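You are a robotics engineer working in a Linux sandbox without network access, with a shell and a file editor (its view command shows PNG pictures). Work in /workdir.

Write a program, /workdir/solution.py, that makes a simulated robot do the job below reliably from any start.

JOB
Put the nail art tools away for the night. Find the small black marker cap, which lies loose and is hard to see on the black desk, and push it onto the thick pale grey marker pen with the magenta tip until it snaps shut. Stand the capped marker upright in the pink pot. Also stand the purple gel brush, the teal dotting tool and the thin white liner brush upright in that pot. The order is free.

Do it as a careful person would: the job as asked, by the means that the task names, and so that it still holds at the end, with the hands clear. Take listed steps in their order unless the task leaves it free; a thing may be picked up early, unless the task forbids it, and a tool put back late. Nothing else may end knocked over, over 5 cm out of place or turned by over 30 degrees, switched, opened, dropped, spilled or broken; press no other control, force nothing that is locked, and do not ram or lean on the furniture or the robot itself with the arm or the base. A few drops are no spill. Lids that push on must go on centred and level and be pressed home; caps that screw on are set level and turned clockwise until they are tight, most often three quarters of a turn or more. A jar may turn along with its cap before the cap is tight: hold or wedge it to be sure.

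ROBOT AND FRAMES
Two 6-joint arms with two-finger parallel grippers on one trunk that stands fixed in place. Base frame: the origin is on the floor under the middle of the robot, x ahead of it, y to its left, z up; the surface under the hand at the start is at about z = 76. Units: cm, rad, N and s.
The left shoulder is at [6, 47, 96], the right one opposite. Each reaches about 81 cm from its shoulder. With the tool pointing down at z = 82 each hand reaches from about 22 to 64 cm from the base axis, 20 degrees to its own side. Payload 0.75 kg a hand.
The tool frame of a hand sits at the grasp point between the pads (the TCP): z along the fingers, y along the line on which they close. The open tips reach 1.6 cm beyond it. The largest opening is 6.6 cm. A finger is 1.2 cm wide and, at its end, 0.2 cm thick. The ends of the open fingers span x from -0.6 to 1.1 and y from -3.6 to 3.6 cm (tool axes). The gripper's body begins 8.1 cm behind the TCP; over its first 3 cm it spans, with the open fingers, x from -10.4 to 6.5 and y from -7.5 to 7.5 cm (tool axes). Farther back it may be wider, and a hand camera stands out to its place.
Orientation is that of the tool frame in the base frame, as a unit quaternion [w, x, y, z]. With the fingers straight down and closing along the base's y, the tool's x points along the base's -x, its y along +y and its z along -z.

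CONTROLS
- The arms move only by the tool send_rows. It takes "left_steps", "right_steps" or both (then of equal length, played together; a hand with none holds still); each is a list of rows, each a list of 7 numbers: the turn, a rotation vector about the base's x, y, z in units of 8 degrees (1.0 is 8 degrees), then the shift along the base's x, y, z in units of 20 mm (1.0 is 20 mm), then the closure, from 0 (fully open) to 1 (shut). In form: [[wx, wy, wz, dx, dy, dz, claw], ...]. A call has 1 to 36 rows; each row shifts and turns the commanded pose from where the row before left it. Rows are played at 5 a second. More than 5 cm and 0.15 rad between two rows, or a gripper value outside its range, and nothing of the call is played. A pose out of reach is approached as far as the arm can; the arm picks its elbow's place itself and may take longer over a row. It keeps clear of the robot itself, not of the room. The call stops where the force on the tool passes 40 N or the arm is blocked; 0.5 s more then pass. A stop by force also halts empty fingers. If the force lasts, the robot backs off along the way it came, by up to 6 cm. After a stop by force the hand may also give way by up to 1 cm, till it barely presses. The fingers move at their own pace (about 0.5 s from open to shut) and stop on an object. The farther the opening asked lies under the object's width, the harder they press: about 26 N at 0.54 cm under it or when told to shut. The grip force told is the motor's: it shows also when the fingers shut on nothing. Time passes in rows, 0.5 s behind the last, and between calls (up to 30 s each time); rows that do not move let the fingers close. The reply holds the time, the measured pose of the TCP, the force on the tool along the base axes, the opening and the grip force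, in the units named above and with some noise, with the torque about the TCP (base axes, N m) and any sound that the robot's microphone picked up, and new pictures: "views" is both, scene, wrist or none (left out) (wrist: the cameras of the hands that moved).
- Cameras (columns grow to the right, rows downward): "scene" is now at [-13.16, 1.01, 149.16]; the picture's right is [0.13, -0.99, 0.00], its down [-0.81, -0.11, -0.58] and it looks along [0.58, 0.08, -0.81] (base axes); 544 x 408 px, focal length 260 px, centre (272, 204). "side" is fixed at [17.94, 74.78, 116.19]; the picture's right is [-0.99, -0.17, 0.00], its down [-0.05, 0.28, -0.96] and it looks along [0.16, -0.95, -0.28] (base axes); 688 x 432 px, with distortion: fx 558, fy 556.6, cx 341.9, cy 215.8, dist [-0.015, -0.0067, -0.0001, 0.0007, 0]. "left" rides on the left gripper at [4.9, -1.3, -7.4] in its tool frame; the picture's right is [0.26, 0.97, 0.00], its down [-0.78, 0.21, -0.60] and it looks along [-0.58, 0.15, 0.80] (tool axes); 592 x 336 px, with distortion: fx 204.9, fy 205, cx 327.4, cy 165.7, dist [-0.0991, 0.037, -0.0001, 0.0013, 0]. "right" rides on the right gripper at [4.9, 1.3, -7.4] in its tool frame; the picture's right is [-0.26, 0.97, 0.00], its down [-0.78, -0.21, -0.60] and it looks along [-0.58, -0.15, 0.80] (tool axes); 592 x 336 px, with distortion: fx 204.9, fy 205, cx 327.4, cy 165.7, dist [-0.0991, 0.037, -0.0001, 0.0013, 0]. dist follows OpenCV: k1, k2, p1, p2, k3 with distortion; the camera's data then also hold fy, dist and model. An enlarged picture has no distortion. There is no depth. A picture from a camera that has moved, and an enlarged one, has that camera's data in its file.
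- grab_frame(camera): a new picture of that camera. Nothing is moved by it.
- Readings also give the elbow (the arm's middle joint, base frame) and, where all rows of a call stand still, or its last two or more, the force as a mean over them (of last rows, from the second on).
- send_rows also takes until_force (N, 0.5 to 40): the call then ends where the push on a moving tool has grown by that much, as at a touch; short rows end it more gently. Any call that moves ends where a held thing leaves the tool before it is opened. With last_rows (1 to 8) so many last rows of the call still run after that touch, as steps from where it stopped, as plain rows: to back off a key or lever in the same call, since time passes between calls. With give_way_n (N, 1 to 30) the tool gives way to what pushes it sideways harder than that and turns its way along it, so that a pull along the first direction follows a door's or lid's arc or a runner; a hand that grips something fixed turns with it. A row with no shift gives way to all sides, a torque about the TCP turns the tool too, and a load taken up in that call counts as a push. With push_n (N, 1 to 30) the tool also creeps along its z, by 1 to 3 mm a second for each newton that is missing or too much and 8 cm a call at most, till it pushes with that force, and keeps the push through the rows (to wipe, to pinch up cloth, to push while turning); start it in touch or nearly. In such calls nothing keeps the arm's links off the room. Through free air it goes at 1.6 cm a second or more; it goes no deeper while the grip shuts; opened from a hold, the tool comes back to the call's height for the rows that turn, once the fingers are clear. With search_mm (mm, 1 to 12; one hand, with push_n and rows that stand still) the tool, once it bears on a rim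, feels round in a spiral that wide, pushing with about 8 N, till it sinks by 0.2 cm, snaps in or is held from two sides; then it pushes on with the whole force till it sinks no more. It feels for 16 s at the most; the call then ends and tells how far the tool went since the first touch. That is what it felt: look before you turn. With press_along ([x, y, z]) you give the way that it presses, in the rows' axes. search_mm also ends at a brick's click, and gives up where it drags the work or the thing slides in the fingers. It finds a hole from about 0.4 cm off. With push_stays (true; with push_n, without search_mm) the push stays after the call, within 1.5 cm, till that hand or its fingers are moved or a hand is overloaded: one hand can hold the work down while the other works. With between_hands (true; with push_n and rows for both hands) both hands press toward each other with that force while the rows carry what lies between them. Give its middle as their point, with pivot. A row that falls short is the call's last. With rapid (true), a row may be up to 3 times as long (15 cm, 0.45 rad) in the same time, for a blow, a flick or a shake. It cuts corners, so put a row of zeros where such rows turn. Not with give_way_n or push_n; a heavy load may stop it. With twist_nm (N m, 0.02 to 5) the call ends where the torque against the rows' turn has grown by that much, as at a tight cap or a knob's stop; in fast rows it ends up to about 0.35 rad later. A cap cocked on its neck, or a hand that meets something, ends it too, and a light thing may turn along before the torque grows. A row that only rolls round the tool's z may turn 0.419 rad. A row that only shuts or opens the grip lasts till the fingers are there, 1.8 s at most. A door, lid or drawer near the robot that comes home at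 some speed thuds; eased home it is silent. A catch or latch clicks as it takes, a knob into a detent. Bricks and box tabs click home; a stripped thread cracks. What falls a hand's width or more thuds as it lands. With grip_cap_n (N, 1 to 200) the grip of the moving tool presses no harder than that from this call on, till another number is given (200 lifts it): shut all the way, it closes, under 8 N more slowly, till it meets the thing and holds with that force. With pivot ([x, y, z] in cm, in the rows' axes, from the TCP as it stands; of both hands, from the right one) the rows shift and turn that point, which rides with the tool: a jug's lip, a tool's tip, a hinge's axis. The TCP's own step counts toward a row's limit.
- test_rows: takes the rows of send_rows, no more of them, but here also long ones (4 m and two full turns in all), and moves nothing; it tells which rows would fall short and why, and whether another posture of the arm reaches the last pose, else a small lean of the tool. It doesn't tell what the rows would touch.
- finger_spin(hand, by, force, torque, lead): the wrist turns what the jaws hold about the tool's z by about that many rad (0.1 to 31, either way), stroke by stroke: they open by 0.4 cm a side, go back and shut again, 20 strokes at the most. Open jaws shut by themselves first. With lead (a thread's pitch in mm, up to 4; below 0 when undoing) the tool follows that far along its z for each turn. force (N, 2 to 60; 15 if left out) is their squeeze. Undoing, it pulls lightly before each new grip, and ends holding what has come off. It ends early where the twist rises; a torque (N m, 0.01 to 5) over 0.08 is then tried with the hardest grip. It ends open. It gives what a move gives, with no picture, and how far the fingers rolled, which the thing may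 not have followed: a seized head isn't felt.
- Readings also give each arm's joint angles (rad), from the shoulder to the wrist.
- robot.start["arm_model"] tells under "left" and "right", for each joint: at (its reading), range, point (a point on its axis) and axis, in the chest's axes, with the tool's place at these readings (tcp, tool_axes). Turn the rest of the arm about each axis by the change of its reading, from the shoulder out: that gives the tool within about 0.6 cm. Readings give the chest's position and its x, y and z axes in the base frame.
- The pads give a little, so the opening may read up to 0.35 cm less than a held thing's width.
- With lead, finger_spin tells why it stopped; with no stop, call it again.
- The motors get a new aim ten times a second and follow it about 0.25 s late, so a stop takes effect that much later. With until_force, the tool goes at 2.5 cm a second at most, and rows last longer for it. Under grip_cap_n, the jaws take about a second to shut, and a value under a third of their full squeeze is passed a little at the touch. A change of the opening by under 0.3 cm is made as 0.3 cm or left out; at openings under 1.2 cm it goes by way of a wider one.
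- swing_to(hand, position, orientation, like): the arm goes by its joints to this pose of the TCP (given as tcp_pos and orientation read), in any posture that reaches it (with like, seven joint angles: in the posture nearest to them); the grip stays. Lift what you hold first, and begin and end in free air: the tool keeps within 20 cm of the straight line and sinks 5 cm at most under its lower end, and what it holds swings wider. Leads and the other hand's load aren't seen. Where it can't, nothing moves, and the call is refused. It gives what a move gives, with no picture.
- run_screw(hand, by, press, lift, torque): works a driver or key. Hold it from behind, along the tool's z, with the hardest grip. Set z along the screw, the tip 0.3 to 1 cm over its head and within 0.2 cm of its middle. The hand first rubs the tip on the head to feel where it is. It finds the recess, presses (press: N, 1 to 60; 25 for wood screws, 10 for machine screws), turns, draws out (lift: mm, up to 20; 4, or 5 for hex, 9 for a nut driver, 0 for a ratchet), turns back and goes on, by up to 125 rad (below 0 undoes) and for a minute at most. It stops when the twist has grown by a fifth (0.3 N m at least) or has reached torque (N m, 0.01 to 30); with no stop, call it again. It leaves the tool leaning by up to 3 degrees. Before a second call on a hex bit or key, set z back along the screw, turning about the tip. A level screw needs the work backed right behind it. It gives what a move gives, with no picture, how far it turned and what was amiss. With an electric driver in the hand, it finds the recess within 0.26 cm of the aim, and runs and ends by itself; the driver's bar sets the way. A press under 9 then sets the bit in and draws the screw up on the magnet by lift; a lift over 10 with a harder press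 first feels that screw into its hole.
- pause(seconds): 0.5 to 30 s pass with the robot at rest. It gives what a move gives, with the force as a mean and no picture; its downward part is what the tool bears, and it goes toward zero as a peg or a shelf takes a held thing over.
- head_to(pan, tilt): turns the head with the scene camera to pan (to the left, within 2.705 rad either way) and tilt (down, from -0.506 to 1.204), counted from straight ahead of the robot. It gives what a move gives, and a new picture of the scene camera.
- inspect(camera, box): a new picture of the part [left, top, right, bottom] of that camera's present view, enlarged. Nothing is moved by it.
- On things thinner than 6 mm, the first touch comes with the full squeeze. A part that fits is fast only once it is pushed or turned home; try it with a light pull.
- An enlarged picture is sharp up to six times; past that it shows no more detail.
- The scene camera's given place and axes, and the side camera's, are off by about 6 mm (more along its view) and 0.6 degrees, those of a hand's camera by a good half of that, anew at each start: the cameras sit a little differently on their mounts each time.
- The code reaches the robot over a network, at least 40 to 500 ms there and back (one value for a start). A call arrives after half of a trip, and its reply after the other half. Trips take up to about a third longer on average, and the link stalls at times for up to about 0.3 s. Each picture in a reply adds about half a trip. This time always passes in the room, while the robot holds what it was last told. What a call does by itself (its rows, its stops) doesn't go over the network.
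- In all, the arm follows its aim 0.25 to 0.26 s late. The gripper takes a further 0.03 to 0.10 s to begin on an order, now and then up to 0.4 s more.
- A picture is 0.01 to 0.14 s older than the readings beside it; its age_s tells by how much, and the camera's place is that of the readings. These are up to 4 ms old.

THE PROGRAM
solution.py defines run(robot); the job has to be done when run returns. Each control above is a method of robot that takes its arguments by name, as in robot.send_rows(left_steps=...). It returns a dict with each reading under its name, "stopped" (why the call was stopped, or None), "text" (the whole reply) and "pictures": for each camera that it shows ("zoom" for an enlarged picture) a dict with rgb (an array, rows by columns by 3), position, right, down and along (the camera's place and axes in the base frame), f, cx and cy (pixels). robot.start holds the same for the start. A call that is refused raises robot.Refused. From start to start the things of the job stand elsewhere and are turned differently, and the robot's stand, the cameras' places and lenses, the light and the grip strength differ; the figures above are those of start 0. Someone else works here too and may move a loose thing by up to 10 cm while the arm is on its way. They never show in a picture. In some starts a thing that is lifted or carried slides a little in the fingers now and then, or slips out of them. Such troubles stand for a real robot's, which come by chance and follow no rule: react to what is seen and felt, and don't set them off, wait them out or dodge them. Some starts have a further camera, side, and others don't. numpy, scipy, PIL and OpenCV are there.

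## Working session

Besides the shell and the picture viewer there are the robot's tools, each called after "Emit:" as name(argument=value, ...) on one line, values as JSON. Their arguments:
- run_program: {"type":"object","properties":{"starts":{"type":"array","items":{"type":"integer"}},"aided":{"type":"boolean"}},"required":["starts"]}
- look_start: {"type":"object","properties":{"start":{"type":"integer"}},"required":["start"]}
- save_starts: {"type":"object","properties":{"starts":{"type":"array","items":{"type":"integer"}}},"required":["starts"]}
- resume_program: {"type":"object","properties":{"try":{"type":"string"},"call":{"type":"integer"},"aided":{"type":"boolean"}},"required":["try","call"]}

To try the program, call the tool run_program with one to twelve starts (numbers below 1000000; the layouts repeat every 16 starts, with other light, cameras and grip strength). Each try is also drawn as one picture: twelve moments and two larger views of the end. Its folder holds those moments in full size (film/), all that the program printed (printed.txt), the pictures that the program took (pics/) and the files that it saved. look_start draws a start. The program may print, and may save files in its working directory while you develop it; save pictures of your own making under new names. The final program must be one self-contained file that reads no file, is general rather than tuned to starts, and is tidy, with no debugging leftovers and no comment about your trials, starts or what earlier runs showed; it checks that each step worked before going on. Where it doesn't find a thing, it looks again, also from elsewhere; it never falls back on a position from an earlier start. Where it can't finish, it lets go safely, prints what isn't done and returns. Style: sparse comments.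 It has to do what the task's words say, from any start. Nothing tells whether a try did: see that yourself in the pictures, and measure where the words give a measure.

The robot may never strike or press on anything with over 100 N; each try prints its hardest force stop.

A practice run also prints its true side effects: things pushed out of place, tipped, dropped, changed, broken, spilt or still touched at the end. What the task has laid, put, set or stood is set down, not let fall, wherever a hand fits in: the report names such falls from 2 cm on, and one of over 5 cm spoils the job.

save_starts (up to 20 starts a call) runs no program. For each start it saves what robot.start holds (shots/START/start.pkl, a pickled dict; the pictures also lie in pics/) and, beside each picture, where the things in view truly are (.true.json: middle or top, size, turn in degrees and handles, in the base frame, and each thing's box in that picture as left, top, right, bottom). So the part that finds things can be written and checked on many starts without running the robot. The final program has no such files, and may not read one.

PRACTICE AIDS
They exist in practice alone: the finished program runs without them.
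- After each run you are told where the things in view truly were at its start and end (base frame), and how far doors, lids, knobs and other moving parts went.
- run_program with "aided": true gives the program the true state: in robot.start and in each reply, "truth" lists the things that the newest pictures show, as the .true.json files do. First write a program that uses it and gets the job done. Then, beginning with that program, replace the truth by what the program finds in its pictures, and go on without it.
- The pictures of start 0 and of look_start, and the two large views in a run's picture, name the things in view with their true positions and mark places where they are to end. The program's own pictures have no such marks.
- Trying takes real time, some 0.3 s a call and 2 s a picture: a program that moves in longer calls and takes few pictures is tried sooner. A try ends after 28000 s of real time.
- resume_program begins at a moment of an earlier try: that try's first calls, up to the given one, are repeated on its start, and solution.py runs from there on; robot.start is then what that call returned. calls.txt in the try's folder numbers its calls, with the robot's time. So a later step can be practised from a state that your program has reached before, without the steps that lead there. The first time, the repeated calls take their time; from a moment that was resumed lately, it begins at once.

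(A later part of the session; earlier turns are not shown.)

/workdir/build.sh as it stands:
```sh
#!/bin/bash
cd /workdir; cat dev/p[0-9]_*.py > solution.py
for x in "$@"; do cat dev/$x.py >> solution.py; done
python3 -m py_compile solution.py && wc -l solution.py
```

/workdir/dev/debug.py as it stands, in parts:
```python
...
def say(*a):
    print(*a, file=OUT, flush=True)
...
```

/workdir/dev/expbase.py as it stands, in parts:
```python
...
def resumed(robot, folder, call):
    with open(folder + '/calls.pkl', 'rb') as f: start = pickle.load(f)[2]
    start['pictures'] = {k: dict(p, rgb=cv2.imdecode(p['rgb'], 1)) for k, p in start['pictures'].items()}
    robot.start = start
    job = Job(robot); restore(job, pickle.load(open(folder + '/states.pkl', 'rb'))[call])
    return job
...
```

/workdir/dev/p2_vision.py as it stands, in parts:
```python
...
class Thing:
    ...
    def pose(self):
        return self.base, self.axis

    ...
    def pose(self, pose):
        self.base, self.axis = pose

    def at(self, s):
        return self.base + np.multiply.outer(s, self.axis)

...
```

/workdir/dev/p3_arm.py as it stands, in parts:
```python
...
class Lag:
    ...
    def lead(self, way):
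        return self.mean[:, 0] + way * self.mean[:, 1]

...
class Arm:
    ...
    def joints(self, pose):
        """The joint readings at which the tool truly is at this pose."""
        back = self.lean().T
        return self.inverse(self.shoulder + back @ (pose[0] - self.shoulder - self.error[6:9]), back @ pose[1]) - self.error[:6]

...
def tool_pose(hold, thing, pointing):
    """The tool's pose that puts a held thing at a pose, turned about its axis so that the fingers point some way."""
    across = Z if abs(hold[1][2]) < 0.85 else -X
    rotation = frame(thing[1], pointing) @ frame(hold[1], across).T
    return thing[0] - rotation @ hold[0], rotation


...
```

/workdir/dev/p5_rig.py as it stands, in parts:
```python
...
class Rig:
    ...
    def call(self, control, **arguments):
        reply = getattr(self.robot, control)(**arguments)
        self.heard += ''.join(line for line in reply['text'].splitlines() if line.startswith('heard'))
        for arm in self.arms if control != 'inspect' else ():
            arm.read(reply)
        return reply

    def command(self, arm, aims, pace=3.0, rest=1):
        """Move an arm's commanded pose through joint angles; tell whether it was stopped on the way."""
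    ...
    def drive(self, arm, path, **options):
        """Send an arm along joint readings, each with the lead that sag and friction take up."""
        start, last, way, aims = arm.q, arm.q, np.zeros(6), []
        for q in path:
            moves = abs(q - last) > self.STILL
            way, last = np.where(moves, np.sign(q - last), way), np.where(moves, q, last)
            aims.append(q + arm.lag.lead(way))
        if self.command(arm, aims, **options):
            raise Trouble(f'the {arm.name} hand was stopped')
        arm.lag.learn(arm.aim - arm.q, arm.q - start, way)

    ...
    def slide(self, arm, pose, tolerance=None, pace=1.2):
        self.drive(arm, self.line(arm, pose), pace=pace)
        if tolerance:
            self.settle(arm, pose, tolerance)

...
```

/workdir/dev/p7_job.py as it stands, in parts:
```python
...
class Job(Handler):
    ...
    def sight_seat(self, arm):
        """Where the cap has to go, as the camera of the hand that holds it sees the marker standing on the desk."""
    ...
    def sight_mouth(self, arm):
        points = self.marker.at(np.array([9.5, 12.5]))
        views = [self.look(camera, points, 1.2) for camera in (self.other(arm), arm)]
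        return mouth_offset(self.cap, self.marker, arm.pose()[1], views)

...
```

```bash
cd /workdir && cat dev/debug.py dev/state.py dev/expbase.py dev/exp.py
```

```text
# ================= development only
import pickle, time, traceback, os
np.set_printoptions(precision=2, suppress=True, linewidth=200)
NAMES = {'marker': 'marker pen', 'cap': 'marker cap', 'pot': 'brush pot'}
LOG, TRUTH, OUT, REC = [], {}, open('dev.txt', 'w'), open('calls.pkl', 'wb')
JOB, STATES, _init = [], {}, Scout.__init__
def keep_job(s, r): _init(s, r); JOB.append(s)
Scout.__init__ = keep_job
def say(*a):
    print(*a, file=OUT, flush=True)
def slim(r):
    r = dict(r)
    r['pictures'] = {k: dict(p, rgb=cv2.imencode('.png', p['rgb'])[1]) for k, p in r.get('pictures', {}).items()}
    return r
class Spy:
    def __init__(s, robot):
        s.r, s.start, s.n, s.t, s.Refused = robot, robot.start, 0, 0, robot.Refused
        for t in robot.start.get('truth', []): TRUTH[t['name']] = t
        pickle.dump(('start', {}, slim(robot.start)), REC)
    def __getattr__(s, name):
        def f(**k):
            if JOB and JOB[0].head: STATES[s.n] = job_state(JOB[0])
            r = getattr(s.r, name)(**k); s.n += 1; s.t = r.get('time', s.t)
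            pickle.dump((name, k, slim(r)), REC); REC.flush()
            for t in r.get('truth', []): TRUTH[t['name']] = t
            if r.get('stopped'): say('  STOP', s.n, r['stopped'])
            if 'out of reach' in r.get('text', ''): say('  STOP', s.n, [l for l in r['text'].split('\n') if 'out of reach' in l])
            for l in r.get('text', '').split('\n'):
                if 'sound' in l.lower() or 'hear' in l.lower(): say('  SOUND', s.n, l)
            if s.n > 1500: raise SystemExit('too many calls')
            return r
        return f
def wrap(cls, name, after):
    f = getattr(cls, name)
    def g(self, *a, **k):
        n0 = self.robot.n; t0 = time.process_time()
        try: r = f(self, *a, **k)
        except Trouble as e:
            say(f'[{n0}-{self.robot.n}] {name} TROUBLE {e}'); raise
        text = after(self, r, *a, **k)
        if text is not None: say(f'[{n0}-{self.robot.n}] t{self.robot.t:.0f} c{time.process_time() - t0:.0f} {name}', text)
        return r
    setattr(cls, name, g)
def off(th):
    t = TRUTH.get(NAMES.get(th.name, th.name))
    return f"{th.name} {th.at(th.length / 2)} ax {th.axis}" + (f" d {th.at(th.length / 2) - t['centre']} tilt {t.get('tilt')}" if t else '')
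def miss(arm, pose):
    p, R = arm.pose(); return f'{arm.name[0]} dp {p - pose[0]} dr {norm(turn_between(R, pose[1])):.3f} F {arm.force.round().astype(int)}'
wrap(Rig, 'settle', lambda s, r, arm, pose, tol: f'tol {tol} ' + miss(arm, pose))
wrap(Rig, 'grip', lambda s, r, arm, o: f'{arm.name} {o} -> {arm.opening}' if o == 0 else None)
wrap(Scout, 'locate', lambda s, r, th, *a, **k: f'{r} {SCORE[0]} ' + (off(th) if r else th.name))
wrap(Scout, 'locate_in_pot', lambda s, r, th, views: [[draw(v, th, th.pose) for v in views if r], f'{r} {SCORE[0]} ' + (off(th) + f' butt {(th.base - s.pot.base)[:2]} lean {np.degrees(np.arccos(th.axis[2])):.0f}' if r else th.name)][1])
wrap(Scout, 'calibrate', lambda s, r: '\n'.join([''] + [f'{a.name} {np.degrees(a.error[:6])} {a.error[6:9]} {a.error[11:14]}' for a in s.arms] + [off(t) for t in s.rods if t.base is not None]))
wrap(Scout, 'find_cap', lambda s, r: off(s.cap))
wrap(Job, 'take', lambda s, r, arm, th, g: f'{arm.name} {off(th)} grasp {np.array(g.args[1:])} hold {arm.hold[0]} {arm.hold[1]}')
wrap(Job, 'check_hold', lambda s, r, arm, *a: f'{r:.2f} {off(arm.load)} hold {arm.hold[0]} {arm.hold[1]}')
wrap(Job, 'plan_capping', lambda s, r: f'{len(r)} ' + (f'cost {r[0][0]:.1f} {r[0][1].name} foot {r[0][3]} point {r[0][4]} pick {np.array(r[0][5].args[1:])}' if r else ''))
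wrap(Job, 'sight_seat', lambda s, r, arm: f'{r - s.marker.at(s.marker.body)} {off(s.cap)}')
def true_gap():
    c, m = TRUTH.get('marker cap'), TRUTH.get('marker pen')
    return f"true {np.array(c['centre']) - m['centre'] - [0, 0, 5.3]} tilt {c['tilt']} {m['tilt']}" if c and m else ''
wrap(Job, 'sight_mouth', lambda s, r, arm: f'{r} F {arm.force.round()} w {arm.opening} {true_gap()}')
wrap(Job, 'start_cap', lambda s, r, arm, p: '')
wrap(Job, 'press', lambda s, r, arm, home: f'{r} {miss(arm, home)} w {arm.opening}')
wrap(Job, 'neck_shows', lambda s, r: f'{r}')
wrap(Job, 'put_down', lambda s, r, arm: arm.name)
wrap(Job, 'let_go', lambda s, r, arm, st: f'{arm.name} {st}')
wrap(Job, 'slots', lambda s, r, arm, rod, hold: f'{arm.name} {len(r)} ' + (f'cost {r[0][0]:.1f} point {r[0][1][1][:, 2]} axis {r[0][1][1] @ hold[1]}' if r else ''))
_command = Rig.command
def command(s, arm, aims, pace=3.0, rest=1):
    try: return _command(s, arm, aims, pace, rest)
    finally:
        if pace == .3 and rest == 2: say('   push', s.robot.n, arm.pose()[0], arm.force, arm.opening, true_gap())
Rig.command = command
SCORE = [None]
def scored(f):
    def g(thing, *a, **k):
        r = f(thing, *a, **k); SCORE[0] = np.array([x[0] for x in r[:2]])
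        if thing.name == 'cap' and len(a) > 3: say('   cap spots', *[f'{x[0]:.2f}@{x[1][0][:2].round(1)}{"L" * int(x[1][1][2] < .7)}' for x in r[:8]])
        return r
    return g
spot, spot_in_pot = scored(spot), scored(spot_in_pot)
_fit = fit
def fit(thing, views, family, start, spread, *a, **k):
    x, share = _fit(thing, views, family, start, spread, *a, **k)
    if len(x) != 5 or len(views) > 1:
        if share < .6 or len(x) == 5: say(f'    fit {thing.name} share {share:.2f} x {x if len(x) == 5 else x - start}', *[(v.drift * 1e3).round() for v in k.get('drifting', ())])
        if len(x) != 5 or not np.any(start):
            for v in views[:3]: draw(v, thing, family(x))
    return x, share
def draw(v, thing, pose):
    im = (255 * (np.clip(v.rgb, 0, 255) / 255) ** .6).astype(np.uint8)[..., ::-1].copy(); e = Edges(v, thing, pose, .1)
    s, o, _ = outline(v, thing, pose)
    for p in v.project(pose[0] + np.outer(s, pose[1]) + o): cv2.circle(im, tuple(np.clip(p, -9, 999).astype(int).tolist()), 1, (0, 0, 255))
    for p, m in zip(e.pixels, e.misfit(pose)): cv2.circle(im, tuple(p.astype(int).tolist()), 1, (0, 255, 0) if abs(m) < 2.5 else (255, 128, 0))
    LOG.append(0); cv2.imwrite(f'fit_{SPY.n:03d}_{len(LOG):03d}_{thing.name[:3]}_{v.camera.name}.jpg', im)
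_run = run
def run(robot):
    global SPY
    SPY = Spy(robot)
    try: _run(SPY)
    except Exception: say(traceback.format_exc()); print('EXCEPTION')
    pickle.dump(STATES, open('states.pkl', 'wb'))
    say('calls', SPY.n, 'time', SPY.t, 'cpu', time.process_time())


# ================= development only: state of the job between calls
import copy
def job_state(job):
    def plain(o, skip=()): return {k: copy.deepcopy(v) for k, v in vars(o).items() if k not in skip}
    return dict(arms=[dict(plain(a, ('lens', 'lag', 'load')), lag=plain(a.lag), load=a.load and a.load.name) for a in job.arms],
                head=job.head and dict(plain(job.head, ('lens',)), lens={k: v for k, v in job.head.lens.items() if k != 'rgb'}, shape=job.head.lens['rgb'].shape),
                things={k: plain(t) for k, t in job.things.items()}, calibrated=job.calibrated)
def restore(job, state):
    for k, t in job.things.items(): vars(t).update(state['things'][k])
    for a, s in zip(job.arms, state['arms']):
        s = dict(s); vars(a.lag).update(s.pop('lag')); load = s.pop('load'); vars(a).update(s); a.load = load and job.things[load]
    h = dict(state['head']); h['lens'] = dict(h['lens'], rgb=np.zeros(h.pop('shape'), np.uint8))
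    job.head = Head.__new__(Head); vars(job.head).update(h); job.calibrated = state['calibrated']


# ================= development only: experiments from a saved state
def resumed(robot, folder, call):
    with open(folder + '/calls.pkl', 'rb') as f: start = pickle.load(f)[2]
    start['pictures'] = {k: dict(p, rgb=cv2.imdecode(p['rgb'], 1)) for k, p in start['pictures'].items()}
    robot.start = start
    job = Job(robot); restore(job, pickle.load(open(folder + '/states.pkl', 'rb'))[call])
    return job
def tr(name): t = TRUTH[NAMES.get(name, name)]; return np.array(t['centre']), t['tilt']
def show(job, arm, tag, home):
    p, R = arm.pose(); (c, ct), (m, mt) = tr('cap'), tr('marker')
    say(tag, job.robot.n, 'dp', p - home[0], 'dr', (turn_between(home[1], R) * 1e3).round(), 'F', arm.force.round(), 'w', arm.opening, 'cap-m', c - m - [0, 0, 5.3], ct, 'm', m, mt, 'lead', ((arm.aim - arm.q) * 1e3).round(), job.heard)
def jac(arm, q):
    p, R = arm.forward(q); return np.array([np.r_[(arm.forward(q + d)[0] - p) / 100, turn_between(R, arm.forward(q + d)[1])] / 1e-5 for d in np.eye(6) * 1e-5]).T
def snaps(job):
    pts = job.marker.at(np.array([9, 14]))
    return [job.look(c, pts, 1.2) for c in job.arms]
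def _run(robot):
    job = resumed(robot, '/workdir/runs/009_start11', 82)
    arm, marker = job.arms[1], job.marker
    pointing = arm.pose()[1][:, 2]
    job.call('pause', seconds=.5)
    for k in range(5):
        seat = job.start_cap(arm, pointing)
        home = tool_pose(arm.hold, (seat, marker.axis), pointing)
        if k == 4: break
        job.slide(arm, raised(home, 1.6), 0.2, pace=.3); job.slide(arm, raised(home, 3), 0.2, pace=.3)
    job.press(arm, home)
```

```bash
cd /workdir && cat runs/013_start11/dev.txt | cut -c1-200 | head -120; cat dev/mock.py
```

```text
[2-2] t199 c0 settle tol 0.2 r dp [ 0.12 -0.08  0.05] dr 0.003 F [4 6 0]
[2-3] t199 c0 sight_seat [-0.07 -0.12  0.31] cap [38.17 -4.06 89.57] ax [0.   0.01 1.  ] d [0.07 0.04 0.07] tilt 1
[4-4] t200 c0 settle tol 0.12 r dp [-0.03  0.02  0.08] dr 0.003 F [16 16 -2]
[5-5] t203 c0 settle tol 0.15 r dp [ 0.01 -0.03 -0.03] dr 0.003 F [-2 -2  3]
[5-7] t203 c0 sight_mouth [-0.05  0.05  1.4 ] F [-2. -2.  3.] w 1.09 true [0.  0.1 1.4] tilt 1 0
[8-9] t207 c0 settle tol 0.07 r dp [-0.02  0.02 -0.03] dr 0.002 F [ 4  3 -1]
[10-12] t209 c0 sight_mouth [0.1  0.24 1.19] F [ 1. -1. 12.] w 1.09 true [0.1 0.3 1.2] tilt 0 0
[13-15] t215 c0 settle tol 0.07 r dp [-0.01  0.07 -0.04] dr 0.001 F [11 12 -5]
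[16-18] t218 c0 sight_mouth [0.1  0.12 1.19] F [ 3.  2. 15.] w 1.09 true [0.1 0.2 1.2] tilt 1 0
[19-25] t229 c0 settle tol 0.07 r dp [-0.08  0.04  0.09] dr 0.004 F [-10 -11  -4]
[26-28] t231 c0 sight_mouth [0.12 0.1  1.2 ] F [ 0. -1. 14.] w 0.99 true [0.1 0.1 1.2] tilt 0 0
[29-36] t243 c0 settle tol 0.07 r dp [-0.05  0.08 -0.08] dr 0.006 F [11 12 -4]
[37-39] t246 c0 sight_mouth [ 0.   -0.02  0.43] F [4. 4. 7.] w 0.99 true [ 0.  -0.1  0.5] tilt 1 0
[1-39] t246 c1 start_cap 
[40-40] t249 c0 settle tol 0.2 r dp [0.06 0.02 0.16] dr 0.005 F [-1 -2 -9]
[41-41] t251 c0 settle tol 0.2 r dp [-0.   -0.04 -0.01] dr 0.008 F [ 2  1 -9]
[42-43] t255 c0 settle tol 0.2 r dp [0.03 0.01 0.12] dr 0.002 F [ 3  2 -8]
[43-44] t255 c0 sight_seat [-0.04 -0.13  0.3 ] cap [37.81 -4.11 89.66] ax [0.   0.01 1.  ] d [ 0.11  0.09 -0.14] tilt 1
[45-46] t258 c0 settle tol 0.12 r dp [-0.03 -0.01 -0.01] dr 0.003 F [-1  0 -3]
[47-47] t260 c0 settle tol 0.15 r dp [-0.05 -0.05 -0.07] dr 0.001 F [2 3 6]
[47-49] t260 c0 sight_mouth [-0.13 -0.02  1.48] F [2. 3. 6.] w 0.99 true [-0.1  0.   1.5] tilt 1 0
[50-52] t265 c0 settle tol 0.07 r dp [0.02 0.01 0.01] dr 0.003 F [2 2 6]
[53-55] t267 c0 sight_mouth [-0.03 -0.    0.21] F [1. 0. 7.] w 0.99 true [0.  0.  0.2] tilt 1 0
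[41-55] t267 c0 start_cap 
[56-56] t271 c0 settle tol 0.2 r dp [-0.04  0.01  0.1 ] dr 0.005 F [ 0  1 -9]
[57-57] t273 c0 settle tol 0.2 r dp [ 0.12  0.   -0.04] dr 0.005 F [  1   0 -10]
[58-58] t275 c0 settle tol 0.2 r dp [-0.1  -0.01  0.04] dr 0.002 F [3 2 7]
[58-59] t275 c0 sight_seat [-0.06 -0.1   0.3 ] cap [37.65 -4.13 89.56] ax [0.01 0.01 1.  ] d [ 0.15  0.07 -0.04] tilt 1
[60-60] t277 c0 settle tol 0.12 r dp [ 0.02 -0.06 -0.09] dr 0.005 F [ 7 10  1]
[61-61] t279 c0 settle tol 0.15 r dp [ 0.02 -0.05 -0.12] dr 0.004 F [-4 -4  3]
[61-63] t279 c0 sight_mouth [-0.02  0.04  1.45] F [-4. -4.  3.] w 0.99 true [-0.1  0.   1.5] tilt 1 0
[64-66] t284 c0 settle tol 0.07 r dp [-0.   -0.03 -0.06] dr 0.005 F [ 2  3 -2]
[67-69] t286 c0 sight_mouth [0.08 0.25 1.2 ] F [-1. -2.  9.] w 0.99 true [0.1 0.3 1.2] tilt 1 1
[70-71] t291 c0 settle tol 0.07 r dp [-0.03  0.05 -0.03] dr 0.003 F [ 2  1 -5]
[72-74] t293 c0 sight_mouth [0.19 0.23 1.2 ] F [ 8.  6. 17.] w 0.99 true [0.2 0.3 1.2] tilt 1 1
[75-80] t303 c0 settle tol 0.07 r dp [ 0.03  0.01 -0.04] dr 0.002 F [ 6  8 -5]
[81-83] t306 c0 sight_mouth None F [2. 3. 8.] w 0.99 true [0.  0.  0.2] tilt 1 0
[57-83] t306 c1 start_cap 
[84-85] t311 c0 settle tol 0.2 r dp [ 0.01 -0.04 -0.12] dr 0.005 F [ 3  3 -8]
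[86-86] t313 c0 settle tol 0.2 r dp [-0.02 -0.11 -0.1 ] dr 0.007 F [ -1   0 -10]
[87-87] t315 c0 settle tol 0.2 r dp [-0.04 -0.07 -0.09] dr 0.004 F [3 2 7]
[87-88] t315 c0 sight_seat [-0.09 -0.09  0.31] cap [37.75 -4.2  89.42] ax [0.   0.02 1.  ] d [ 0.15  0.1  -0.08] tilt 1
[89-96] t326 c0 settle tol 0.12 r dp [-0.05  0.   -0.15] dr 0.005 F [-9 -9  1]
[97-97] t328 c0 settle tol 0.15 r dp [-0.05 -0.07 -0.05] dr 0.003 F [3 3 5]
[97-99] t328 c0 sight_mouth [-0.17 -0.01  1.51] F [3. 3. 5.] w 0.99 true [-0.2  0.   1.6] tilt 1 0
[100-105] t337 c0 settle tol 0.07 r dp [ 0.01  0.01 -0.02] dr 0.002 F [-10 -10   1]
[106-108] t339 c0 sight_mouth [0.21 0.23 1.19] F [ 3.  3. 10.] w 0.99 true [0.2 0.3 1.2] tilt 0 0
[109-116] t351 c0 settle tol 0.07 r dp [-0.09 -0.08 -0.29] dr 0.007 F [-13 -14   1]
[117-119] t353 c0 sight_mouth [ 0.01 -0.02  0.41] F [2. 3. 6.] w 0.99 true [0.  0.  0.5] tilt 1 0
[86-119] t353 c1 start_cap 
[120-120] t357 c0 settle tol 0.2 r dp [-0.06 -0.02  0.1 ] dr 0.005 F [  0   0 -10]
[121-121] t359 c0 settle tol 0.2 r dp [ 0.05  0.05 -0.07] dr 0.005 F [  0  -1 -10]
[122-122] t361 c0 settle tol 0.2 r dp [-0.02  0.08 -0.08] dr 0.004 F [3 1 6]
[122-123] t361 c0 sight_seat [-0.07 -0.11  0.32] cap [37.69 -4.06 89.42] ax [0.   0.01 1.  ] d [ 0.09  0.04 -0.08] tilt 1
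[124-125] t364 c0 settle tol 0.12 r dp [-0.01 -0.06 -0.07] dr 0.008 F [3 2 7]
[126-126] t366 c0 settle tol 0.15 r dp [-0.06 -0.06 -0.1 ] dr 0.003 F [1 0 6]
[126-128] t366 c0 sight_mouth [-0.14  0.    1.46] F [1. 0. 6.] w 0.99 true [-0.1  0.   1.5] tilt 1 0
[129-131] t371 c0 settle tol 0.07 r dp [-0.    0.07  0.04] dr 0.002 F [ 1  2 -8]
[132-134] t374 c0 sight_mouth [0.07 0.11 1.2 ] F [ 1. -1. 11.] w 0.99 true [0.  0.1 1.2] tilt 1 0
[135-137] t379 c0 settle tol 0.07 r dp [ 0.04 -0.02 -0.05] dr 0.003 F [ 2  1 -9]
[138-140] t382 c0 sight_mouth [0.13 0.16 1.2 ] F [-5. -5. 12.] w 0.99 true [0.1 0.2 1.2] tilt 0 0
[141-144] t389 c0 settle tol 0.07 r dp [ 0.   -0.03 -0.05] dr 0.001 F [ 5  5 -8]
[145-147] t392 c0 sight_mouth [0.06 0.12 1.19] F [ 2. -1. 13.] w 0.99 true [0.  0.2 1.2] tilt 0 0
[148-151] t399 c0 settle tol 0.07 r dp [-0.04 -0.01 -0.1 ] dr 0.003 F [12 11 -4]
[152-154] t402 c0 sight_mouth [-0.01  0.16  1.19] F [ 3.  2. 15.] w 0.99 true [0.  0.2 1.2] tilt 0 1
[155-162] t414 c0 settle tol 0.07 r dp [-0.11  0.03 -0.08] dr 0.006 F [-2 -1  0]
[163-165] t416 c0 sight_mouth [0.17 0.17 1.2 ] F [ 4.  0. 18.] w 0.99 true [0.2 0.3 1.2] tilt 0 1
[166-173] t428 c0 settle tol 0.07 r dp [-0.06 -0.05 -0.1 ] dr 0.005 F [10 10 -3]
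[174-176] t431 c0 sight_mouth [0.12 0.12 1.2 ] F [-5. -7. 15.] w 0.99 true [0.1 0.2 1.2] tilt 0 1
[177-180] t438 c0 settle tol 0.07 r dp [ 0.03 -0.06 -0.08] dr 0.003 F [-6 -8  0]
[181-183] t440 c0 sight_mouth None F [ 7.  4. 20.] w 0.99 true [0.3 0.2 1.2] tilt 0 2
[184-189] t451 c0 settle tol 0.07 r dp [-0.02 -0.02  0.02] dr 0.002 F [13 13 -4]
[190-192] t454 c0 sight_mouth [0.24 0.04 1.2 ] F [ 2.  1. 13.] w 0.99 true [0.2 0.  1.2] tilt 0 0
[193-200] t466 c0 settle tol 0.07 r dp [-0.   -0.04 -0.23] dr 0.003 F [-2 -2  4]
[201-203] t468 c0 sight_mouth [-0.16  0.04  1.18] F [ 7.  6. 14.] w 0.99 true [-0.1  0.1  1.2] tilt 0 1
[204-211] t480 c0 settle tol 0.07 r dp [0.01 0.06 0.14] dr 0.006 F [5 6 2]
[212-214] t482 c0 sight_mouth [0.08 0.11 1.2 ] F [-3. -3. 12.] w 0.99 true [0.2 0.2 1.2] tilt 0 1
[215-217] t487 c0 settle tol 0.07 r dp [-0.   -0.02 -0.11] dr 0.001 F [-3 -2  1]
[218-220] t489 c0 sight_mouth [0.22 0.21 1.19] F [ 4.  4. 18.] w 0.99 true [0.3 0.3 1.2] tilt 0 1
[221-227] t501 c0 settle tol 0.07 r dp [-0.01  0.02 -0.02] dr 0.001 F [11 10 -3]
[228-230] t503 c0 sight_mouth [0.13 0.22 1.19] F [ 1. -0. 15.] w 0.99 true [0.2 0.3 1.2] tilt 0 1
[231-236] t513 c0 settle tol 0.07 r dp [-0.06 -0.04 -0.06] dr 0.005 F [ 5  7 -7]
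[237-239] t516 c0 sight_mouth [-0.   -0.02  0.22] F [4. 4. 7.] w 0.99 true [0.  0.  0.2] tilt 1 0
[121-239] t516 c3 start_cap 
   push 240 [37.68 -4.55 88.01] [1.5 1.7 9.9] 0.99 true [0.  0.1 0.2] tilt 1 0
   push 241 [37.68 -4.54 87.99] [ 3.9  4.5 13.3] 0.99 true [0.  0.1 0.2] tilt 1 0
  SOUND 242 heard: snap
   push 242 [37.67 -4.53 87.87] [-2.8 -1.5 11.7] 0.99 true [0.  0.1 0.1] tilt 1 0
[239-243] t523 c0 press True r dp [-0.03  0.02 -0.03] dr 0.004 F [-3 -3 -2] w 0.99
calls 243 time 522.7 cpu 6.186819868
"""Crude stand-in for the simulator: kinematics with dead bands and errors, flat-shaded pictures, sticky grasps."""
import sys,pickle,json,glob,runpy,os,numpy as np,cv2,types
G={};exec(''.join(open(f'/workdir/dev/{p}.py').read() for p in('p1_core','p2_vision','p3_arm')),G);globals().update({k:v for k,v in G.items() if k[0]!='_'})
COL=dict(white=(235,235,235),purple=(185,120,225),teal=(60,190,195),black=(22,22,22),pink=(215,170,185),magenta=(150,40,110),tan=(215,160,95),metal=(190,190,190))
NM={'marker':'marker pen','cap':'marker cap','pot':'brush pot'}
class Mock:
    class Refused(Exception): pass
    def __init__(s,n,trouble=0):
        s.rng=np.random.default_rng(n);s.start=st=pickle.load(open(f'/workdir/shots/{n%16}/start.pkl','rb'));th={}
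        for f in glob.glob(f'/workdir/shots/{n%16}/pics/*.true.json'):
            for t in json.load(open(f))['things']: th[t['name']]=t
        s.T=make_things();s.t=0;s.trouble=trouble;s.moved=set();s.notes=[]
        for k,t in s.T.items():
            c=np.array(th[NM.get(k,k)]['centre']);t.state='loose'
            t.pose=(c+X*t.length/2,-X) if t.is_rod else (c*[1,1,0]+Z*76,Z)
        s.A={h:Arm(h,st) for h in SIDES}
        for a in s.A.values(): a.error=a.SPREAD*s.rng.normal(size=17)*.6;a.cmd=a.forward(a.q);a.bias=s.rng.normal(size=6)*.004
        for p in st['pictures'].values(): p['rgb']=p['rgb']*0+60
        s.head=dict(st['pictures']['scene']);s.snapped=False
    def reply(s,stopped=None,sound=''):
        r=dict(stopped=stopped,text=sound,time=s.t,pictures={},truth=[dict(name=NM.get(k,k),centre=t.at(t.length/2),tilt=round(float(np.degrees(np.arccos(t.axis[2]))))) for k,t in s.T.items()])
        for h,a in s.A.items():
            p,R=a.forward(a.q);q=Rotation.from_matrix(R).as_quat()
            r.update({h+'_tcp_pos':p.round(2),h+'_orientation':np.r_[q[3],q[:3]].round(3),h+'_gripper_width':a.opening,h+'_contact_force':a.force,h+'_torque':[0,0,0],h+'_grasp_force':0})
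        return r
    def fall(s,t,shift=0):
        pot=s.T['pot']
        if t.is_rod and t.axis[2]>.7 and norm((t.base-pot.base)[:2])<2.6 and t.base[2]<82:
            if t.base[2]>78: s.notes.append('fell in '+t.name)
            t.base=t.base*[1,1,0]+Z*76.7;d=unit((t.at(7)-pot.base)*[1,1,0]);t.axis=unit(pot.base+d*(2.95-t.radius)+Z*7.5-t.base);t.state='potted';return
        t.state='loose'
        if not t.is_rod and t.axis[2]>.95 and t.base[2]<76.6 and not shift: t.pose=t.standing(t.base[:2]);return
        b,m=bearing(t.axis),t.at(t.body/2)[:2]
        for _ in range(100):
            t.pose=t.lying(np.r_[m+s.rng.normal(size=2)*shift,b+s.rng.normal()*shift*.3])
            if not shift or s.free(t): break
            shift+=.05
    def free(s,t): return bead_gap(t.beads(),np.concatenate([o.beads() for o in s.T.values() if o is not t and o.state!='on']))>.3 and 24<t.at(t.body/2)[0]<60 and (t is s.T['pot'] or norm((t.at(t.body/2)-s.T['pot'].base)[:2])>3.5)
    def send_rows(s,**k):
        sound='';m,c=s.T['marker'],s.T['cap']
        for h,a in s.A.items():
            if h+'_steps' not in k: continue
            rows=np.array(k[h+'_steps']);nz=s.rng.normal(size=3)*.11,turn(s.rng.normal(size=3)*.003);a.force=np.zeros(3);assert 1<=len(rows)<=36
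            for r in rows:
                assert norm(r[:3])*np.radians(8)<=.15 and norm(r[3:6])*2<=5 and 0<=r[6]<=1,r
                s.t+=.2;a.cmd=(a.cmd[0]+r[3:6]*2,turn(r[:3]*np.radians(8))@a.cmd[1]);q=a.inverse(a.cmd[0]+nz[0],nz[1]@a.cmd[1])-a.bias-.02*np.sin(2*a.q);b=Lag.BAND*1.15
                new=np.clip(a.q,q-b,q+b);assert abs(new-a.q).max()<.7 and new[4]>.12 and abs(new[[3,5]]).max()<3.06,(new,a.q)
                a.q=new;low=a.parts()[:2,:,2].min()-76
                if a.load: low=min(low,a.carried()[0][2]-(76.7 if norm((a.carried()[0]-s.T['pot'].base)[:2])<3 else 76))
                if a.load is c and m.state=='held' and norm((a.carried()[0]-m.at(10.1))[:2])<.4:
                    d=a.carried()[0][2]-m.at(10.1)[2];low=min(low,d)
                    if d<-1.8 and not s.snapped: s.snapped=True;sound='heard: snap'
                if low<0: a.q=a.joints(shifted(a.pose(),-Z*low));a.force=-Z*low*10
                if a.load: a.load.pose=a.carried()
                if s.snapped and c.state!='held': c.pose=m.at(10.1),m.axis;c.state='on'
                want=6.6*(1-r[6]);tip=a.pose()[0]+a.pose()[1]@(FINGERTIP-.25*Z)
                if a.load and want>2*a.load.radius:
                    t,a.load=a.load,None
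                    if t is c and s.snapped: t.state='on'
                    else: s.fall(t)
                elif not a.load and want<a.opening:
                    for t in s.T.values():
                        if t.state=='loose' and t.radius<2 and want<2*t.radius<a.opening and norm(t.beads()[:,:3]-tip).min()<.7:
                            b,ax=hold_of(a.pose(),t.pose);a.load,a.hold,t.state=t,(b*[1,0,1],unit(ax*[1,0,1])),'held'
                a.opening=2*a.load.radius-.2 if a.load else want
                for t in s.T.values():
                    if t.state in('loose','potted'):
                        if hand_gap(a.pose(),a.opening,t.beads())<-.1 and headroom(a.parts()[10:].reshape(-1,3))>0: s.notes.append('hit '+t.name)
                        if a.load and bead_gap(a.load.beads(),t.beads())<-.15: s.notes.append(a.load.name+' hit '+t.name)
                    if s.trouble and t.state=='loose' and t.name not in s.moved and 4<norm(tip-t.at(t.body/2))<13 and s.rng.random()<.02 and not any(o.state=='potted' for o in s.T.values() if t is s.T['pot']):
                        s.moved.add(t.name);old=t.pose;s.notes.append('MOVED '+t.name)
                        for _ in range(100):
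                            t.pose=old[0]+heading(s.rng.uniform(0,7))*s.rng.uniform(4,10),old[1]
                            if s.free(t) and min(hand_gap(b.pose(),b.opening,t.beads()) for b in s.A.values())>1: break
                if s.trouble and a.load and not(a.load is c and s.snapped) and a.load.at(a.load.body/2)[2]>79 and 'slip'+a.load.name not in s.moved and s.rng.random()<.004:
                    t,a.load=a.load,None;s.moved.add('slip'+t.name);s.notes.append('SLIP '+t.name);s.fall(t,2);a.opening=0
                    return s.reply('the held thing left the tool')
        s.t+=.5
        return s.reply(None,sound)
    def pause(s,**k): return s.reply()
    def head_to(s,pan,tilt):
        al=heading(np.float64(pan))*np.cos(tilt)-Z*np.sin(tilt);r=-heading(np.float64(pan+np.pi/2));s.head.update(along=al,right=r,down=np.cross(al,r))
        return dict(s.reply(),pictures=dict(scene=s.head))
    def inspect(s,camera,box):
        if camera=='scene': L=s.head;told=camera_pose(L);eye,ax=told[0]+.3,told[1]
        else:
            a=s.A[camera];L=a.lens;eye,ax=a.placed(a.q);p,R=a.forward(a.q);told=p+R@a.mount[0],R@a.mount[1]
        H,W=L['rgb'].shape[:2];assert 0<=box[0]<box[2]<=W and 0<=box[1]<box[3]<=H,box
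        z=W/(box[2]-box[0]);f=L['f']*z;c=(np.array([L['cx'],L['cy']])-box[:2])*z;P=[]
        ring=lambda ax_:heading(np.arange(16)*np.pi/8)@frame(ax_,[.3,.5,.1]).T
        for t in s.T.values():
            if t.name=='pot':
                w=ring(Z)
                for i in range(16):
                    for k in range(5): P.append((np.array([t.base+w[j]*(3.05+.05*l)+Z*1.5*l for j in(i-1,i) for l in(k,k+1)]),'pink'))
                continue
            seg=[(x,np.interp(x,*t.profile.T),t.colour) for x in sorted({*t.profile[:,0],*np.arange(0,t.body,1.5)})]
            if t is s.T['marker']: seg+=[] if s.snapped else [(10.1,.46,'magenta'),(10.8,.46,'magenta'),(11.4,.11,'magenta'),(11.8,.05,'magenta')]
            elif t.is_rod: seg+=[(10.5,.3,'metal'),(13.2,.16,'metal'),(t.length,.12,t.tip or 'metal')]
            w=ring(t.axis)
            P+=[(np.r_[t.at(a[0])+w*a[1],t.at(b[0])+w*b[1]],b[2]) for a,b in zip(seg,seg[1:]) if b[0]>a[0]]
        for h,a in s.A.items(): P+=[(p,'black') for p in a.parts()[:10 if h==camera else None]]
        im=np.full((H*2,W*2,3),55,np.uint8)
        for p,col in sorted(P,key=lambda p:-norm(p[0].mean(0)-eye)):
            l=(p-eye)@ax
            if l[:,2].min()>.8: cv2.fillConvexPoly(im,cv2.convexHull((((c+f*l[:,:2]/l[:,2:])*2-.5)*16).astype(np.int32)),COL[col],shift=4)
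        im=cv2.resize(im,(W,H),interpolation=cv2.INTER_AREA)
        return dict(text='',stopped=None,truth=s.reply()['truth'],pictures=dict(zoom=dict(rgb=im,position=told[0],right=told[1][:,0],down=told[1][:,1],along=told[1][:,2],f=f,cx=c[0],cy=c[1])))
if __name__=='__main__':
    for n in sys.argv[2:]:
        d=f'/tmp/mock{n}';os.system(f'rm -rf {d}');os.makedirs(d);os.chdir(d);m=Mock(int(n),int(sys.argv[1]));runpy.run_path('/workdir/solution.py')['run'](m)
        print(n,'OK' if m.snapped and all(t.state=='potted' for t in m.T.values() if t.is_rod) else 'FAIL',round(m.t),list(dict.fromkeys(m.notes)),flush=True)
```

```bash
cd /workdir && python3 - <<'E'
import sys; sys.path.insert(0,'dev'); from ed import *
sub('dev/p5_rig.py', """        start, last, way, aims = arm.q, arm.q, np.zeros(6), []
        for q in path:
            moves = abs(q - last) > self.STILL
            way, last = np.where(moves, np.sign(q - last), way), np.where(moves, q, last)
            aims.append(q + arm.lag.lead(way))
""", """        start, last, way, aims = arm.q, arm.q, np.zeros(6), []
        for q in path:
            moves = abs(q - last) > self.STILL
            way, last = np.where(moves, np.sign(q - last), way), np.where(moves, q, last)
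            aims += [point + arm.lag.lead(way) for point in ([q] if aims else [start, q])]
""")
E
cat > dev/exp.py <<'E'
def _run(robot):
    job = resumed(robot, '/workdir/runs/009_start11', 82)
    arm, marker = job.arms[1], job.marker
    pointing, axis = arm.pose()[1][:, 2], marker.axis
    job.call('pause', seconds=.5)
    seat = marker.at(marker.body)
    def above(h): return tool_pose(arm.hold, (seat + axis * h, axis), pointing)
    job.slide(arm, above(2.6), 0.2)
    seat = job.sight_seat(arm)
    for k in range(16):
        job.slide(arm, above(2.0), pace=0.4)
        job.slide(arm, above(1.45), 0.08, pace=0.4)
        o = job.sight_mouth(arm)
        if o is not None: seat = job.cap.base - o
        q0 = arm.q; h = [0.85, 0.6][k % 2]; want = arm.joints(above(h))
        job.slide(arm, above(h), pace=0.3)
        fk = job.cap.base - seat
        o2 = job.sight_mouth(arm)
        say('PECK', h, 'hover', o, 'fk', fk, 'seen', o2, 'F', arm.force.round(), 'want', ((want - q0) * 1e3).round(), 'got', ((arm.q - q0) * 1e3).round())
E
./build.sh state debug expbase exp
```

```text
1781 solution.pyTraceback (most recent call last):
  File "<stdin>", line 2, in <module>
  File "/workdir/dev/ed.py", line 2, in sub
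    path='/workdir/dev/'+path; s=open(path).read(); assert s.count(old)==1,(path,old,s.count(old)); open(path,'w').write(s.replace(old,new))
                                 ~~~~^^^^^^
FileNotFoundError: [Errno 2] No such file or directory: '/workdir/dev/dev/p5_rig.py'
```

Emit:
resume_program(try="009_start11", call=82, aided=true)

```text
start 11: the program ran to its end; ended at 404 s after 162 calls; force stops 0; side effects: marker is still touched; marker/cap is still touched; picture: runs/014_start11/film.png
truly, at the start (base frame, cm): marker pen middle [39.1, -5.0, 76.6], turned -90.0 degrees; brush pot middle [42.4, -11.9, 79.8], turned 163.0 degrees; gel brush middle [30.9, 3.0, 76.4], turned -90.0 degrees; dotting tool middle [30.7, -19.0, 76.4], turned -90.0 degrees; liner brush middle [45.7, 7.0, 76.4], turned -90.0 degrees; marker cap middle [45.0, -18.0, 77.1], turned -90.0 degrees; gel polish box lid middle [61.4, -35.8, 77.9], turned to -0.0 degrees (shut 0.0, open 150.0); gel polish box middle [61.6, -35.7, 76.9], turned -72.0 degrees; mixing cup middle [67.9, -33.8, 76.8], turned -90.0 degrees; nail buffer middle [70.8, -35.2, 77.9], turned -87.0 degrees; gel polish bottle middle [54.5, -57.7, 78.0], turned -46.0 degrees; nail buffer middle [70.4, -35.1, 76.6], turned -86.0 degrees; ten second key middle [75.1, -46.1, 85.1], slid to -0.0 (shut 0.0, open 0.2); swatch stick middle [57.0, -57.9, 76.2], turned -64.0 degrees; thirty second key middle [76.6, -47.9, 85.5], slid to -0.0 (shut 0.0, open 0.2); swatch stick middle [71.8, -44.3, 77.2], turned 19.0 degrees
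truly, at the end (base frame, cm): marker pen middle [37.6, -4.4, 81.9], turned 0.0 degrees; brush pot middle [50.3, -14.8, 79.8], turned 163.0 degrees; gel brush middle [30.9, 3.0, 76.4], turned -90.0 degrees; dotting tool middle [30.8, -19.0, 76.4], turned -90.0 degrees; liner brush middle [45.7, 7.0, 76.4], turned -90.0 degrees; marker cap middle [37.7, -4.3, 88.4], turned -61.0 degrees; nail tip case lid middle [71.9, -8.0, 77.9], turned to -0.0 degrees (shut 0.0, open 115.0); false nail tip middle [72.0, -5.2, 76.4], turned -8.0 degrees; nail tip case middle [72.0, -8.0, 76.9], turned -90.0 degrees; false nail tip middle [72.0, -8.8, 76.4], turned 4.0 degrees; false nail tip middle [72.4, -7.0, 76.4], turned -2.0 degrees; false nail tip middle [72.4, -10.6, 76.4], turned 10.0 degrees; jar lid middle [72.0, -15.0, 78.1], turned -90.0 degrees; glitter jar middle [72.0, -15.0, 77.1], turned -90.0 degrees; emery board middle [75.0, 6.0, 76.2], turned -90.0 degrees; gel polish box lid middle [61.4, -35.8, 77.9], turned to -0.0 degrees (shut 0.0, open 150.0)
truly, parts that move: gel polish box lid turns from 0 (shut) to 150 (open) degrees: -0 at the start, -0 to -0 on the way, -0 at the end; ten second key slides from 0 (shut) to 2 (open) mm: -0 at the start, -0 to -0 on the way, -0 at the end; thirty second key slides from 0 (shut) to 2 (open) mm: -0 at the start, -0 to -0 on the way, -0 at the end; nail tip case lid turns from 0 (shut) to 115 (open) degrees: -0 at the start, -0 to -0 on the way, -0 at the end
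```

```bash
cd /workdir && grep PECK runs/014_start11/dev.txt | cut -c6-; python3 - <<'E'
import sys; sys.path.insert(0,'dev'); from ed import *
sub('p5_rig.py', """            aims.append(q + arm.lag.lead(way))
""", """            aims += [point + arm.lag.lead(way) for point in ([q] if aims else [start, q])]
""")
E
./build.sh state debug expbase exp
```

```text
0.85 hover [-0.08  0.09  1.4 ] fk [0.14 0.23 1.19] seen [0.06 0.19 1.19] F [ 4.  6. 11.] want [ -3.   7.   9.   6. -14. -11.] got [ -2.   5.   1.   7. -14. -12.]
0.6 hover [ 0.05 -0.02  1.43] fk [0.09 0.12 1.2 ] seen [0.07 0.08 1.18] F [ 1.  2. 10.] want [ -1.   9.  16.  13. -26. -16.] got [ -1.  -0.  13.  14. -24. -16.]
0.85 hover [-0.    0.05  1.45] fk [0.05 0.08 1.19] seen [0.04 0.06 1.18] F [-4. -3.  8.] want [ -0.   6.  11.   3. -17.  -6.] got [  1.   2.   7.   1. -15.  -4.]
0.6 hover [0.05 0.03 1.37] fk [0.28 0.21 1.22] seen [0.21 0.15 1.19] F [ 4.  5. 12.] want [  1.   9.  11.   4. -19.  -9.] got [ -1.   1.   7.   7. -25. -14.]
0.85 hover [0.06 0.02 1.5 ] fk [0.23 0.25 1.16] seen [0.2  0.2  1.19] F [ 4.  2. 17.] want [  1.   9.   7.   2. -13.  -6.] got [  0.   9.  -1.   6. -15.  -6.]
0.6 hover [ 0.01 -0.01  1.49] fk [-0.    0.01  0.43] seen [ 0.01 -0.01  0.32] F [-1. -1.  4.] want [  1.  11.  13.   5. -25.  -7.] got [  1.  14.  14.   7. -28.  -5.]
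0.85 hover [0.01 0.09 1.44] fk [0.08 0.11 1.21] seen [0.06 0.06 1.17] F [ 4.  3. 11.] want [  1.   4.  14.   1. -20.  -8.] got [  0.  -1.  11.   3. -20.  -8.]
0.6 hover [0.01 0.   1.42] fk [0.24 0.14 1.2 ] seen [0.17 0.14 1.2 ] F [ 2.  2. 11.] want [  1.  12.   9.   4. -19.  -9.] got [  1.   3.   6.  -0. -23.  -3.]
0.85 hover [-0.01 -0.    1.48] fk [0.21 0.24 1.2 ] seen [0.13 0.19 1.19] F [ 6.  6. 10.] want [ -0.   9.   7.   4. -15.  -2.] got [ -1.   4.   7.  11. -27.  -3.]
0.6 hover [-0.04 -0.07  1.42] fk [0.04 0.03 0.76] seen [ 0.01 -0.    0.7 ] F [3. 4. 7.] want [  1.  12.   9.   5. -23. -15.] got [  0.   5.  17.  11. -34. -21.]
0.85 hover [-0.02  0.07  1.39] fk [0.15 0.3  1.17] seen [0.04 0.24 1.18] F [ 9.  9. 12.] want [ -2.   5.  11.   8. -17.  -6.] got [ -2.   3.   8.  16. -25. -11.]
0.6 hover [ 0.09 -0.05  1.48] fk [0.12 0.18 1.17] seen [0.11 0.17 1.19] F [-3. -4.  9.] want [  2.  11.  13.   8. -24. -13.] got [  0.   4.   8.  14. -22. -16.]
0.85 hover [ 0.04 -0.03  1.54] fk [0.05 0.   0.68] seen [0.03 0.   0.59] F [2. 2. 6.] want [  0.  11.   6.   7. -13.  -7.] got [ -0.  13.  10.   9. -21. -11.]
0.6 hover [0.07 0.07 1.45] fk [0.16 0.21 1.2 ] seen [0.12 0.19 1.19] F [ 6.  7. 11.] want [  1.   9.  14.   5. -21. -12.] got [ -2.   1.  12.  15. -25. -14.]
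0.85 hover [0.06 0.01 1.48] fk [0.05 0.07 1.02] seen [ 0.   -0.01  0.92] F [4. 4. 6.] want [  1.   8.   9.   5. -16.  -6.] got [  1.   4.  12.   7. -21.  -7.]
0.6 hover [ 0.04 -0.01  1.4 ] fk [0.24 0.19 1.2 ] seen [0.14 0.12 1.19] F [ 5.  4. 11.] want [  2.   8.  15.   5. -26.  -6.] got [  1.  -1.  13.   7. -32.  -3.]
1781 solution.py
```

```bash
cd /workdir && cat > dev/exp.py <<'E'
def _run(robot):
    job = resumed(robot, '/workdir/runs/009_start11', 82)
    arm, marker = job.arms[1], job.marker
    pointing, axis = arm.pose()[1][:, 2], marker.axis
    job.call('pause', seconds=.5)
    seat = marker.at(marker.body)
    def above(h): return tool_pose(arm.hold, (seat + axis * h, axis), pointing)
    job.slide(arm, above(2.6), 0.2)
    seat = job.sight_seat(arm)
    for k in range(36):
        v = k % 3
        if v == 2:
            job.slide(arm, above(1.6), pace=0.4)
            job.slide(arm, above(3.0), 0.15, pace=0.6)
            o = None
        else:
            job.slide(arm, above(2.0), pace=0.4)
            job.slide(arm, above([1.45, 1.35][v]), 0.08, pace=0.4)
            if v == 0:
                o = job.sight_mouth(arm)
                if o is not None: seat = job.cap.base - o
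            o = job.cap.base - seat
        q0 = arm.q; h = 0.8; want = arm.joints(above(h)); lag = copy.deepcopy(arm.lag)
        if v == 1:
            way = np.sign(want - q0) * (abs(want - q0) > job.STILL)
            kick = np.array([0, 0.005, 0, 0, 0, 0]) * way
            job.command(arm, [q0 + arm.lag.lead(way) + kick, want + arm.lag.lead(way)], pace=0.3)
        else: job.slide(arm, above(h), pace=0.3)
        arm.lag = lag
        fk = job.cap.base - seat
        say('PECK', v, 'hover', o, 'fk', fk, 'F', arm.force.round(), 'want', ((want - q0) * 1e3).round(), 'got', ((arm.q - q0) * 1e3).round(), 'lead', ((arm.aim - arm.q) * 1e3).round())
E
./build.sh state debug expbase exp
```

```text
1793 solution.py
```

Emit:
resume_program(try="009_start11", call=82, aided=true)

```text
start 11: the program ran to its end; ended at 557 s after 186 calls; force stops 0; side effects: marker is still touched; marker/cap is still touched; marker/cap does not stay where it was left; picture: runs/015_start11/film.png
truly, at the start (base frame, cm): marker pen middle [39.1, -5.0, 76.6], turned -90.0 degrees; brush pot middle [42.4, -11.9, 79.8], turned 163.0 degrees; gel brush middle [30.9, 3.0, 76.4], turned -90.0 degrees; dotting tool middle [30.7, -19.0, 76.4], turned -90.0 degrees; liner brush middle [45.7, 7.0, 76.4], turned -90.0 degrees; marker cap middle [45.0, -18.0, 77.1], turned -90.0 degrees; gel polish box lid middle [61.4, -35.8, 77.9], turned to -0.0 degrees (shut 0.0, open 150.0); gel polish box middle [61.6, -35.7, 76.9], turned -72.0 degrees; mixing cup middle [67.9, -33.8, 76.8], turned -90.0 degrees; nail buffer middle [70.8, -35.2, 77.9], turned -87.0 degrees; gel polish bottle middle [54.5, -57.7, 78.0], turned -46.0 degrees; nail buffer middle [70.4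, -35.1, 76.6], turned -86.0 degrees; ten second key middle [75.1, -46.1, 85.1], slid to -0.0 (shut 0.0, open 0.2); swatch stick middle [57.0, -57.9, 76.2], turned -64.0 degrees; thirty second key middle [76.6, -47.9, 85.5], slid to -0.0 (shut 0.0, open 0.2); swatch stick middle [71.8, -44.3, 77.2], turned 19.0 degrees
truly, at the end (base frame, cm): marker pen middle [37.8, -4.3, 81.9], turned 0.0 degrees; brush pot middle [50.3, -14.8, 79.8], turned 163.0 degrees; gel brush middle [30.9, 3.0, 76.4], turned -90.0 degrees; dotting tool middle [30.8, -19.0, 76.4], turned -90.0 degrees; liner brush middle [45.7, 7.0, 76.4], turned -90.0 degrees; marker cap middle [37.9, -4.3, 88.2], turned -60.0 degrees; nail tip case lid middle [71.9, -8.0, 77.9], turned to -0.0 degrees (shut 0.0, open 115.0); false nail tip middle [72.0, -5.2, 76.4], turned -8.0 degrees; nail tip case middle [72.0, -8.0, 76.9], turned -90.0 degrees; false nail tip middle [72.0, -8.8, 76.4], turned 4.0 degrees; false nail tip middle [72.4, -7.0, 76.4], turned -2.0 degrees; false nail tip middle [72.4, -10.6, 76.4], turned 10.0 degrees; jar lid middle [72.0, -15.0, 78.1], turned -90.0 degrees; glitter jar middle [72.0, -15.0, 77.1], turned -90.0 degrees; emery board middle [75.0, 6.0, 76.2], turned -90.0 degrees; gel polish box lid middle [61.4, -35.8, 77.9], turned to -0.0 degrees (shut 0.0, open 150.0)
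truly, parts that move: gel polish box lid turns from 0 (shut) to 150 (open) degrees: -0 at the start, -0 to -0 on the way, -0 at the end; ten second key slides from 0 (shut) to 2 (open) mm: -0 at the start, -0 to -0 on the way, -0 at the end; thirty second key slides from 0 (shut) to 2 (open) mm: -0 at the start, -0 to -0 on the way, -0 at the end; nail tip case lid turns from 0 (shut) to 115 (open) degrees: -0 at the start, -0 to -0 on the way, -0 at the end
```

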